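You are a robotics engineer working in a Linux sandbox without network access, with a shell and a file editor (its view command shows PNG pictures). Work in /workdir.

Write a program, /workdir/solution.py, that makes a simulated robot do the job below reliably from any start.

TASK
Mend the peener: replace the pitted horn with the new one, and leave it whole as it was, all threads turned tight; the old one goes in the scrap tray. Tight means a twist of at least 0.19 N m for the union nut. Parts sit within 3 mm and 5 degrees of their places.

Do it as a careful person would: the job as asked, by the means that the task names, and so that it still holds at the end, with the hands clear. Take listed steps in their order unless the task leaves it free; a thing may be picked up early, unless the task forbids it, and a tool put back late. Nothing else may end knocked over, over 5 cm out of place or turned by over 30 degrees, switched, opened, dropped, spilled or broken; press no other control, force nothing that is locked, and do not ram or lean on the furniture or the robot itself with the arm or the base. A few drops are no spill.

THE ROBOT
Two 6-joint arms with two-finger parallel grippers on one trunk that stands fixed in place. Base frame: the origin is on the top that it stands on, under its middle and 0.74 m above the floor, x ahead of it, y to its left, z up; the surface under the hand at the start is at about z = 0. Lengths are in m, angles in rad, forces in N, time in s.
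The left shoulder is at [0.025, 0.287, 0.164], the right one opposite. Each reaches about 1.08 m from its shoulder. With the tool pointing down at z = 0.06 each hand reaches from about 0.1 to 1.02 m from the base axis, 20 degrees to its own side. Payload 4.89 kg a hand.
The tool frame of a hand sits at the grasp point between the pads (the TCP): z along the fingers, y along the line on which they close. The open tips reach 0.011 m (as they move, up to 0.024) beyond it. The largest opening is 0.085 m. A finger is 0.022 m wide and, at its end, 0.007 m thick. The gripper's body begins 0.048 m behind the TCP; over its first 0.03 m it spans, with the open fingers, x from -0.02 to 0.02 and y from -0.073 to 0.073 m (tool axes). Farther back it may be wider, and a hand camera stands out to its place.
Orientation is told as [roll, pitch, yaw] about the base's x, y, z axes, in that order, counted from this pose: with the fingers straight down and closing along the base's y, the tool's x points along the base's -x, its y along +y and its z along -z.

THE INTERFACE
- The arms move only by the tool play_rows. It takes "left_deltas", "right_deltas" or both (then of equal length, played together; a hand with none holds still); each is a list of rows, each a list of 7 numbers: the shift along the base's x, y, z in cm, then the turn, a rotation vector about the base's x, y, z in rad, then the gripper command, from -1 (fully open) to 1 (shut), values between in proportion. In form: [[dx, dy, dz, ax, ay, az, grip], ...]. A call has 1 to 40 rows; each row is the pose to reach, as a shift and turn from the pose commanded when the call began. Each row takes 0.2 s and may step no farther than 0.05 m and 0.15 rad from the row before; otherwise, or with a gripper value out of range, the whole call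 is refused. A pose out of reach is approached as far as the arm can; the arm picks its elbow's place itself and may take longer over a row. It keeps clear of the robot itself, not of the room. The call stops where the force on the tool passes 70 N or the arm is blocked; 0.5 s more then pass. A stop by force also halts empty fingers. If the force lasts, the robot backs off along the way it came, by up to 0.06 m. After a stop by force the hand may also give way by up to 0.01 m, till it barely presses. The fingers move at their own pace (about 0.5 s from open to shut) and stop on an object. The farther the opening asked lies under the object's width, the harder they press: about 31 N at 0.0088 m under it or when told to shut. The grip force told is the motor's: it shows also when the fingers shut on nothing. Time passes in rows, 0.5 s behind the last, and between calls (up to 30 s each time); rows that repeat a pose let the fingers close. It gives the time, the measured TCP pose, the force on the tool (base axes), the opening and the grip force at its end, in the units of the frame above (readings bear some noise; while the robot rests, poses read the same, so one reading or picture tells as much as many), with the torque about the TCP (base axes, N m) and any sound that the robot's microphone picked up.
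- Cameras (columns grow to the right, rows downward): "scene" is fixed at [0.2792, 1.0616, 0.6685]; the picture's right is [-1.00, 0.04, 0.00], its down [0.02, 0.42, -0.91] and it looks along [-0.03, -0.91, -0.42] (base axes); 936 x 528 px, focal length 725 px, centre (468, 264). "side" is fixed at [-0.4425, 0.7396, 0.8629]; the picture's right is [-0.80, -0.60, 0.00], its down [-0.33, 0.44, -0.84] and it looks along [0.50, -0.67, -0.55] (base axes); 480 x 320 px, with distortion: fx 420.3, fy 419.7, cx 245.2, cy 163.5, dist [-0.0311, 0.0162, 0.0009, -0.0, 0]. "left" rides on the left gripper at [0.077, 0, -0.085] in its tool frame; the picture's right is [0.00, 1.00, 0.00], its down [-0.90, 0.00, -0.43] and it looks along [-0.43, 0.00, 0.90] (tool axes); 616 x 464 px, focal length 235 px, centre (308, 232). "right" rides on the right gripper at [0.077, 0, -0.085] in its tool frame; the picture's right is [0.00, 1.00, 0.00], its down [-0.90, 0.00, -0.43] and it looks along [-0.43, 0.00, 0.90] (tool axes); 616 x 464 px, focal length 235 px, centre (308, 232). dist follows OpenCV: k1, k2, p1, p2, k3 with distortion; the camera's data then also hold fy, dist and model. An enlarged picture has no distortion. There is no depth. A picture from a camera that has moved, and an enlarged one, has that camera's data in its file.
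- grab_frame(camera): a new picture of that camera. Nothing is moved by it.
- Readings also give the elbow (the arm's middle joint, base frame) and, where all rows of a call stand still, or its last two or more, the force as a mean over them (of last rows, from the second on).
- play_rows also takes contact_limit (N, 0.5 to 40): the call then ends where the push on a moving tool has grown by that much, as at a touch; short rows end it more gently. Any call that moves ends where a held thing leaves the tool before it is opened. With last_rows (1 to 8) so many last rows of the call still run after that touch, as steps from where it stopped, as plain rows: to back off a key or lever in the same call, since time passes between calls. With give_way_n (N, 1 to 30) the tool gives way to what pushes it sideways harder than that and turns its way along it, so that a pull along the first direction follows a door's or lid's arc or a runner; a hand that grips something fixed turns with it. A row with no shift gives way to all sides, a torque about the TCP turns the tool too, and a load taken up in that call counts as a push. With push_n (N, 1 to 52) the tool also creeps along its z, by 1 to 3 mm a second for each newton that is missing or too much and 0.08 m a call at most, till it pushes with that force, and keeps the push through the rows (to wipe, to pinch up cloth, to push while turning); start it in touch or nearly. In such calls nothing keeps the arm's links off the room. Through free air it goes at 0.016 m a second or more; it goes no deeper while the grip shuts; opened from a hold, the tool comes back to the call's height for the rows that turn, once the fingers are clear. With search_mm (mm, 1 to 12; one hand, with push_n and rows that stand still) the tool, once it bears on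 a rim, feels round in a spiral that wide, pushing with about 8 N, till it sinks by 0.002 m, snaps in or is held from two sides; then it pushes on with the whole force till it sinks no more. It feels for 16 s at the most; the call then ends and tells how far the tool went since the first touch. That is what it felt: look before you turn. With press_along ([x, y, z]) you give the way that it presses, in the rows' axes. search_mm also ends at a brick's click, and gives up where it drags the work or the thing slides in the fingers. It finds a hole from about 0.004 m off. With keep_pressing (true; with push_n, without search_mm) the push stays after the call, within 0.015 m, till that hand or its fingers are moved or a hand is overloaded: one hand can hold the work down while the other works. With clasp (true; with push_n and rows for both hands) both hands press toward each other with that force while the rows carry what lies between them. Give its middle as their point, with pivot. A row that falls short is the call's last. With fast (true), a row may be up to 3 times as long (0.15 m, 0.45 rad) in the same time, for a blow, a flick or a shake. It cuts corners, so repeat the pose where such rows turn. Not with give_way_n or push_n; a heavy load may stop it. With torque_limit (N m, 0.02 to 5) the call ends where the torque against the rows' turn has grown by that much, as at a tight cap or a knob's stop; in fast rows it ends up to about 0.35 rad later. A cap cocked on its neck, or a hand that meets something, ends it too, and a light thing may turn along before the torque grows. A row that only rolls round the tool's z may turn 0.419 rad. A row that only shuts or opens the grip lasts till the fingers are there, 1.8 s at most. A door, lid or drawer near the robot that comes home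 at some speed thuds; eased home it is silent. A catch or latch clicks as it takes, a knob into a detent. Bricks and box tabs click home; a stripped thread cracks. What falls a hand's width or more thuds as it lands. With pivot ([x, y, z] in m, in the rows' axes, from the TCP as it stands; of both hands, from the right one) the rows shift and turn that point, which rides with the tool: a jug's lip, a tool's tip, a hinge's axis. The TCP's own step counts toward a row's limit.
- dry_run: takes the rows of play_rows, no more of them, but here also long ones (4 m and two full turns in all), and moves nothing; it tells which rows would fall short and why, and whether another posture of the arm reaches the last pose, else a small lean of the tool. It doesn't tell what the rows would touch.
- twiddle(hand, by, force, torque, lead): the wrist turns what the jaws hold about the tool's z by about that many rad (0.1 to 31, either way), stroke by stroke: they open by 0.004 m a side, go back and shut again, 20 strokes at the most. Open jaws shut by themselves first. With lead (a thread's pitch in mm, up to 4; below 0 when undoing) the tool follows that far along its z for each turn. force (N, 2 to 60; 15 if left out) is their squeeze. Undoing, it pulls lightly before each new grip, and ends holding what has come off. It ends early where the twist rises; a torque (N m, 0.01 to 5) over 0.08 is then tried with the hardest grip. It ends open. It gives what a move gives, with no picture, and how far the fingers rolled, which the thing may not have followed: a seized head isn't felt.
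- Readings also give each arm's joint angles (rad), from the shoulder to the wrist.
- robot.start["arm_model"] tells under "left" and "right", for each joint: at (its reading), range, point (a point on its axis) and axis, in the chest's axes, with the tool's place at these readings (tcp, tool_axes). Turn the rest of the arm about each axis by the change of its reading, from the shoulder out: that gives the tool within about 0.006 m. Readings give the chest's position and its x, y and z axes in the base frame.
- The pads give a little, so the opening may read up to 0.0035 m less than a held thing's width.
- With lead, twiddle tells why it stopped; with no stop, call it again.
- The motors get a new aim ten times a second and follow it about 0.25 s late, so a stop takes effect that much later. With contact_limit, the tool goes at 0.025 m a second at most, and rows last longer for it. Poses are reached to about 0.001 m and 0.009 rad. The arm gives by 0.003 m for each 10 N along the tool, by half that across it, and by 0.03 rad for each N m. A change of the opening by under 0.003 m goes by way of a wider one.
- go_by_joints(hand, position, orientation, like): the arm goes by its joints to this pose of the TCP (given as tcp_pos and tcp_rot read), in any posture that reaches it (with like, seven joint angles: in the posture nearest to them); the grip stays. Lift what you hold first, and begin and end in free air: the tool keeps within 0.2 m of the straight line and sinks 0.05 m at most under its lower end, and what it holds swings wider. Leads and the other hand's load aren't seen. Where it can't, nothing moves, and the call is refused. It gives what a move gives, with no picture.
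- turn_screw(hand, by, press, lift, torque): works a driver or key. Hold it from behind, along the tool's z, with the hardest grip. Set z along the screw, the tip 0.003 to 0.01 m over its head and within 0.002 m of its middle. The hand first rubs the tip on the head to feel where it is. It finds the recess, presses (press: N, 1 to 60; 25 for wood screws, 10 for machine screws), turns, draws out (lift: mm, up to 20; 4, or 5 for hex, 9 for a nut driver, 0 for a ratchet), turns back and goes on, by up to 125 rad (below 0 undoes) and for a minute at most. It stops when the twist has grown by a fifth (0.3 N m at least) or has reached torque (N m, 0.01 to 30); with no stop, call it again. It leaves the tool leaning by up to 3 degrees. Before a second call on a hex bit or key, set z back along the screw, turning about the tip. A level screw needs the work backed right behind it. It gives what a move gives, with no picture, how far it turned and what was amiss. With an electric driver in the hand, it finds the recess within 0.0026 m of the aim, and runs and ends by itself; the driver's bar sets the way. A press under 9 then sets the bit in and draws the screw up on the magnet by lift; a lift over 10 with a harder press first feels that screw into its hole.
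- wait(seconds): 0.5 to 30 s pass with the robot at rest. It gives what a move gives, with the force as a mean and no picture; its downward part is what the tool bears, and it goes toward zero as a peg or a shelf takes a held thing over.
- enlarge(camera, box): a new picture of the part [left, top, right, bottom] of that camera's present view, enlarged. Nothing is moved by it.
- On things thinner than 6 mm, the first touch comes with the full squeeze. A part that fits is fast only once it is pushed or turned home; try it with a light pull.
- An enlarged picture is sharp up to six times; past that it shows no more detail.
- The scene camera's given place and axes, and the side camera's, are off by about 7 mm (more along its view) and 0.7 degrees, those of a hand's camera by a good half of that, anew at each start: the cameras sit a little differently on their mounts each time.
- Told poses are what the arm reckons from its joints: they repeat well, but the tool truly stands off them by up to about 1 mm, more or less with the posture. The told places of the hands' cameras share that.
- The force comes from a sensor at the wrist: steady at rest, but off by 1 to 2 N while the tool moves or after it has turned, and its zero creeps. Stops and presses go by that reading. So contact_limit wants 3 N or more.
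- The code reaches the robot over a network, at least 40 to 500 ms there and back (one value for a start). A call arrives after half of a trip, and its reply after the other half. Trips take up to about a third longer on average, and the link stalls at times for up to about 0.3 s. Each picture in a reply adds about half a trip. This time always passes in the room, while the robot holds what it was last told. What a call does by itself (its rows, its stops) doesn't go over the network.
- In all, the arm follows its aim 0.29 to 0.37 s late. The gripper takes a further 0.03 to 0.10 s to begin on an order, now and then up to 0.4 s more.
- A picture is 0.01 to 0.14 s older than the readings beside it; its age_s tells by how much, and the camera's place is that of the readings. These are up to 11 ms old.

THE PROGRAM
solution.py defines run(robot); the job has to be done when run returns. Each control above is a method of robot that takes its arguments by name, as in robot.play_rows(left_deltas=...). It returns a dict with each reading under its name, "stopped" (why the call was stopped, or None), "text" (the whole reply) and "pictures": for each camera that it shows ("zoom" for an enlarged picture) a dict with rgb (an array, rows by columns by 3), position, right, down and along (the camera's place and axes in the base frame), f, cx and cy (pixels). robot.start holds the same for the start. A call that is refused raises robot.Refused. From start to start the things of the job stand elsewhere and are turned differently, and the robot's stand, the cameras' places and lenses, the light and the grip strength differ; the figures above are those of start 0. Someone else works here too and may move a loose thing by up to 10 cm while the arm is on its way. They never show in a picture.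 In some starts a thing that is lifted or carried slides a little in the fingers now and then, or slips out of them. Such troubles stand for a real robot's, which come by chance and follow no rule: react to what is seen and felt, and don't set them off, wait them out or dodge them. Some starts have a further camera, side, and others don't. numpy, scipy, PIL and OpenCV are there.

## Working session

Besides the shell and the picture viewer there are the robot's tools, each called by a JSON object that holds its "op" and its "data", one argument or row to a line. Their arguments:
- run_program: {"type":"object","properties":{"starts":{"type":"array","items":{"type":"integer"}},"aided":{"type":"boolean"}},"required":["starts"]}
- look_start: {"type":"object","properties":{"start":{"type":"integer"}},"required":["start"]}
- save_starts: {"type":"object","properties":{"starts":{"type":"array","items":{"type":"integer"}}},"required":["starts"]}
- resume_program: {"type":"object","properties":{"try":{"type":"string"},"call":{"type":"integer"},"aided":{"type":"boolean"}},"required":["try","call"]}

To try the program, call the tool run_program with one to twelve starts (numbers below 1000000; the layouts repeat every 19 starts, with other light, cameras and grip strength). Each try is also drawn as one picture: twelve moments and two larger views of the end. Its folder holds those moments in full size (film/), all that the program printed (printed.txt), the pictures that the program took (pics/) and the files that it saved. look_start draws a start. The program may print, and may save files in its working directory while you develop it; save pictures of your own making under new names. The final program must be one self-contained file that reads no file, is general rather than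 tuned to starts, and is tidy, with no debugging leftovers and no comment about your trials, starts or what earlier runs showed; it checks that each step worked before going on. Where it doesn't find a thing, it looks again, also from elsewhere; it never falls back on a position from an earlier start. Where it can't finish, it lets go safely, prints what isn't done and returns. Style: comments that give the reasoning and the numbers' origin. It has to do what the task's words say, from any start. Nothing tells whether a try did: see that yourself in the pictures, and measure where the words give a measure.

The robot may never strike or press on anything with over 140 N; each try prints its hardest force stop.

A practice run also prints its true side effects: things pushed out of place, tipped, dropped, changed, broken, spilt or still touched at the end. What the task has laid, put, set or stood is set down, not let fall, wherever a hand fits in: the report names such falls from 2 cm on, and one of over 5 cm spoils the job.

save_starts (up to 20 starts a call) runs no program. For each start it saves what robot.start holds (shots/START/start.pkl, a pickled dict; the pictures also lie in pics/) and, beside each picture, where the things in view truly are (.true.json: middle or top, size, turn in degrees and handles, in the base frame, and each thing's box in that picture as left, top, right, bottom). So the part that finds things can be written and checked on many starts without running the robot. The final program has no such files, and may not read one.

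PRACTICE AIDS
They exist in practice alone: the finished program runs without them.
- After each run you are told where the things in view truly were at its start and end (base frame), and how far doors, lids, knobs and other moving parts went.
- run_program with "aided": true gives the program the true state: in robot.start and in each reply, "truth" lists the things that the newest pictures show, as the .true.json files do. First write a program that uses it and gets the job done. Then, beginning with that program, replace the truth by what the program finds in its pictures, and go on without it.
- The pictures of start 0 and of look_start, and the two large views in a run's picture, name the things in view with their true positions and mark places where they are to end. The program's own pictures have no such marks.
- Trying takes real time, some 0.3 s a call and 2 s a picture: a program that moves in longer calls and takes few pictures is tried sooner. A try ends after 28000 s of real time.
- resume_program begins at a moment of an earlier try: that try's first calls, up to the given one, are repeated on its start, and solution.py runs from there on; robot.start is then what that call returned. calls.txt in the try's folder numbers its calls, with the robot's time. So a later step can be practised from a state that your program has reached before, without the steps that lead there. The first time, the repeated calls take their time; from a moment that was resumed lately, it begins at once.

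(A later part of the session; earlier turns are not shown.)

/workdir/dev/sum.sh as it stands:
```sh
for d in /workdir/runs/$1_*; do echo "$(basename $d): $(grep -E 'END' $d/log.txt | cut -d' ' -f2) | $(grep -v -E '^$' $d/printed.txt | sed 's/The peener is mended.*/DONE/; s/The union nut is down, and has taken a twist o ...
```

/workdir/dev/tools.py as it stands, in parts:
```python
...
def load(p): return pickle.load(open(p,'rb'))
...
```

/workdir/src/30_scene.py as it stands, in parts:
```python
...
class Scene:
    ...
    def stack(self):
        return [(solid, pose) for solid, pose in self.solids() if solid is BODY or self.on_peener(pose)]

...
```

View /workdir/dev/s321.png

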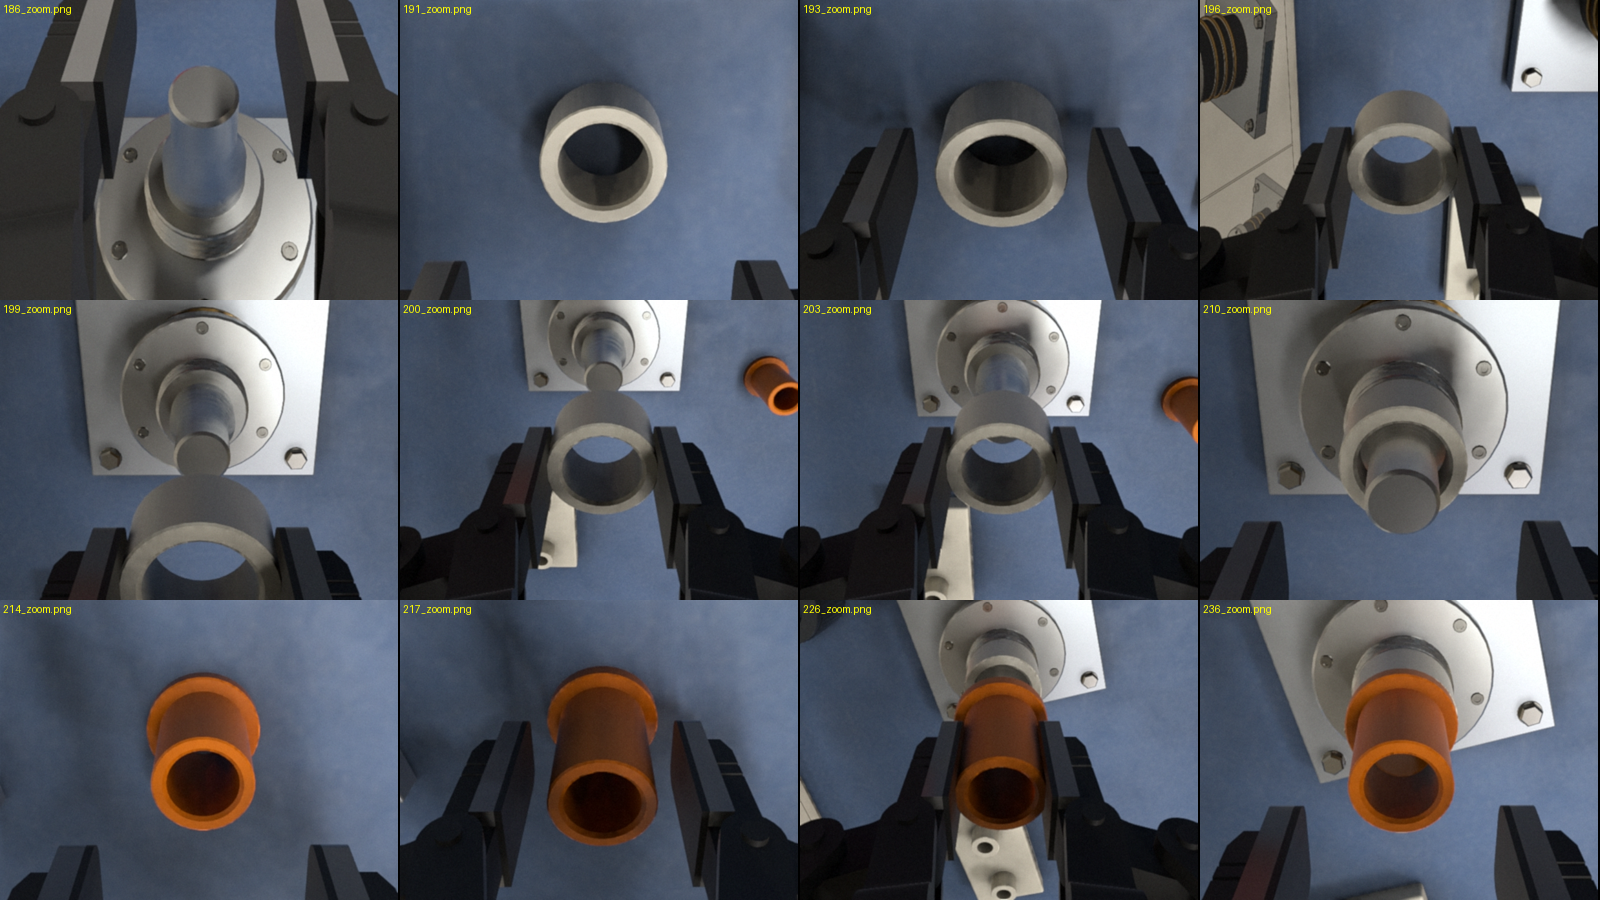

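View /workdir/dev/s435.png

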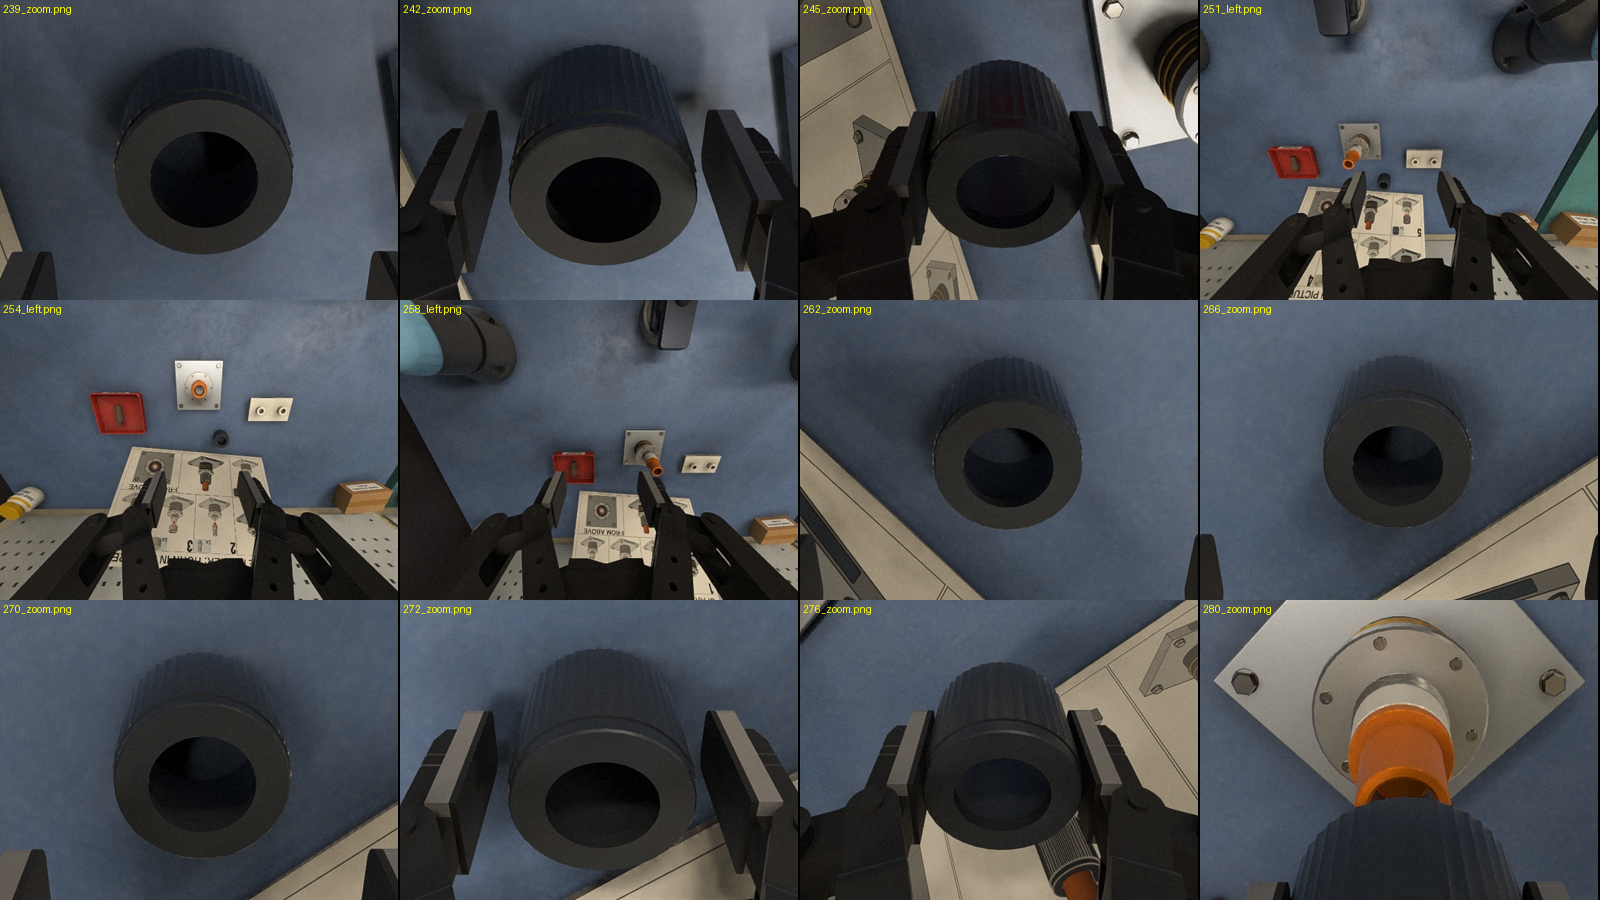

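```bash
cd /workdir && python3 - <<'EOF'
import cv2, json, numpy as np
p='runs/025_start435/pics/'
names=['011_left','083_left','127_left','239_zoom','245_zoom','254_left','262_zoom','266_zoom']
xs=np.arange(0.44,0.56,0.0004); ys=np.arange(0.10,-0.10,-0.0004)
X,Y=np.meshgrid(xs,ys)
tiles=[]
for n in names:
    j=json.load(open(p+n+'.json')); im=cv2.imread(p+n+'.png')
    P=np.stack([X,Y,0*X],-1)-np.array(j['position'])
    z=P@np.array(j['along']); u=j['f']*(P@np.array(j['right']))/z+j['cx']; v=j['f']*(P@np.array(j['down']))/z+j['cy']
    t=cv2.remap(im,u.astype('f4'),v.astype('f4'),cv2.INTER_LINEAR)
    for x in (0.49,0.50,0.51,0.52,0.53):
        c=int((x-0.44)/0.0004); cv2.line(t,(c,20),(c,500),(0,255,0) if x!=0.5 else (0,0,255),1)
    cv2.putText(t,n,(3,14),0,0.5,(0,255,255),1); tiles.append(t)
cv2.imwrite('dev/leaf435.png',np.vstack([np.hstack(tiles[:4]),np.hstack(tiles[4:])]))
EOF
```

```text
(no output)
```

View /workdir/dev/leaf435.png

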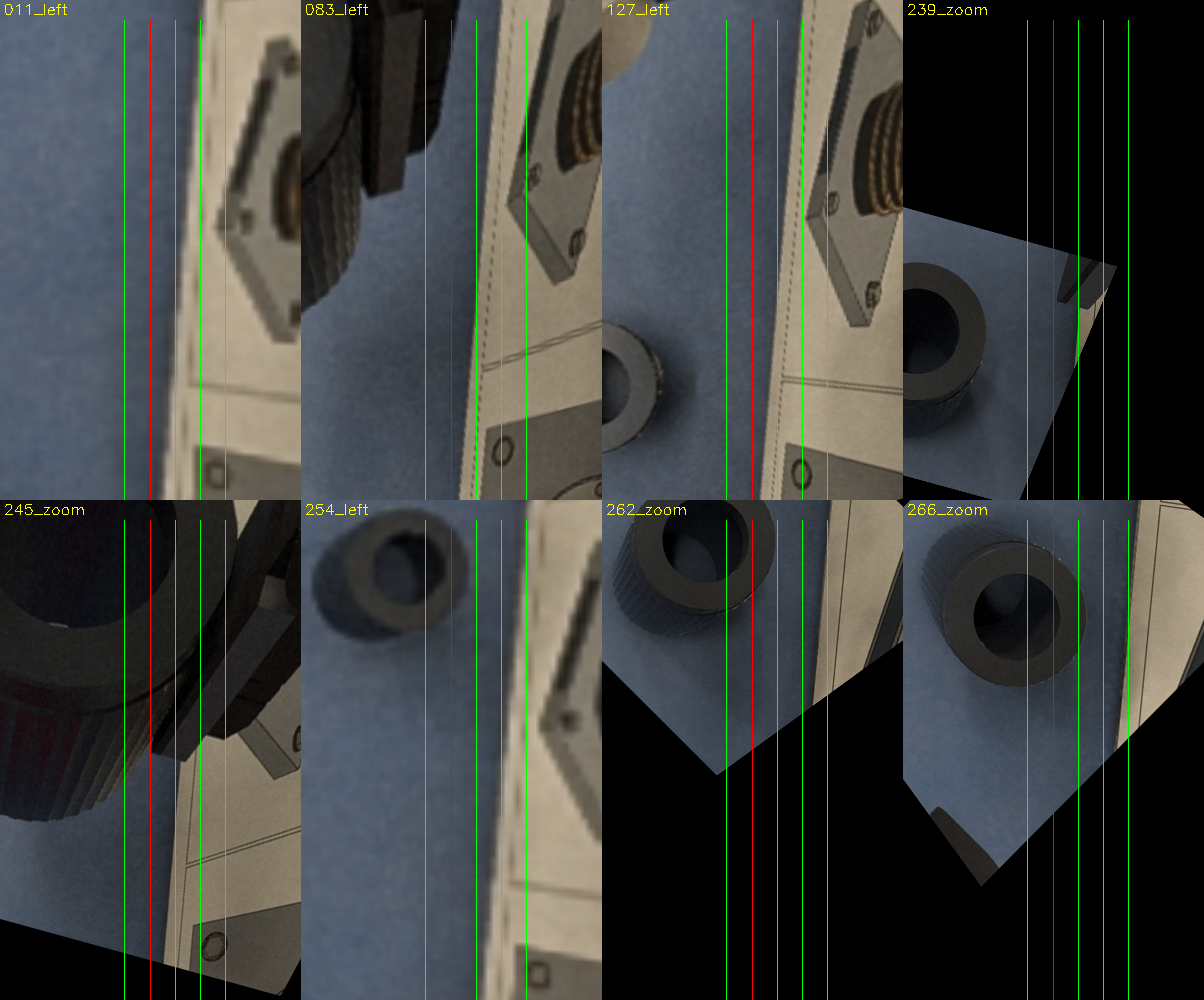

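```bash
cd /workdir && grep -H "While\|not done\|Not done" runs/024_*/printed.txt runs/025_*/printed.txt | sed 's#/printed.txt##'; echo; grep -h "twist" runs/024_*/printed.txt runs/025_*/printed.txt | sort | uniq -c; grep -l "is mended" runs/024_*/printed.txt runs/025_*/printed.txt | wc -l; echo; grep -n -i "truth\|open(\|imwrite\|pickle\|np.load\|np.save\|debug\|TODO" solution.py; grep -n "^import\|^from" solution.py; cmp solution.py dev/final_v2.py && echo unchanged
```

```text
runs/024_start304:While scrapping the pitted horn: it is no longer in the fingers.
runs/024_start304:While putting on the new horn: it is no longer in the fingers.
runs/024_start304:While putting on the union nut: it isn't where it was.
runs/024_start305:While putting on the union nut: the part has slipped out of the fingers.
runs/025_start316:While putting on the union nut: it isn't where it was.
runs/025_start317:While taking off the shot chamber: the part has slipped out of the fingers.
runs/025_start317:While putting on the new horn: the part has slipped out of the fingers.
runs/025_start317:While putting on the guide sleeve: the part has slipped out of the fingers.
runs/025_start318:While scrapping the pitted horn: it isn't where it was.
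runs/025_start318:While putting on the shot chamber: it isn't where it was.
runs/025_start319:While putting on the union nut: it isn't where it was.
runs/025_start322:While putting on the guide sleeve: it isn't where it was.
runs/025_start435:While putting on the union nut: the part has slipped out of the fingers.
runs/025_start473:While putting on the guide sleeve: the part has slipped out of the fingers.

      2 The union nut is down, and has taken a twist of 0.30 N m.
      5 The union nut is down, and has taken a twist of 0.31 N m.
      8 The union nut is down, and has taken a twist of 0.32 N m.
      5 The union nut is down, and has taken a twist of 0.33 N m.
      3 The union nut is down, and has taken a twist of 0.34 N m.
      1 The union nut is down, and has taken a twist of 0.35 N m.
24

12:import functools
13:import itertools
14:from collections import defaultdict, namedtuple
16:import cv2
17:import numpy as np
18:from scipy import ndimage
19:from scipy.interpolate import interp1d
20:from scipy.optimize import least_squares
21:from scipy.spatial.transform import Rotation, Slerp
unchanged
```

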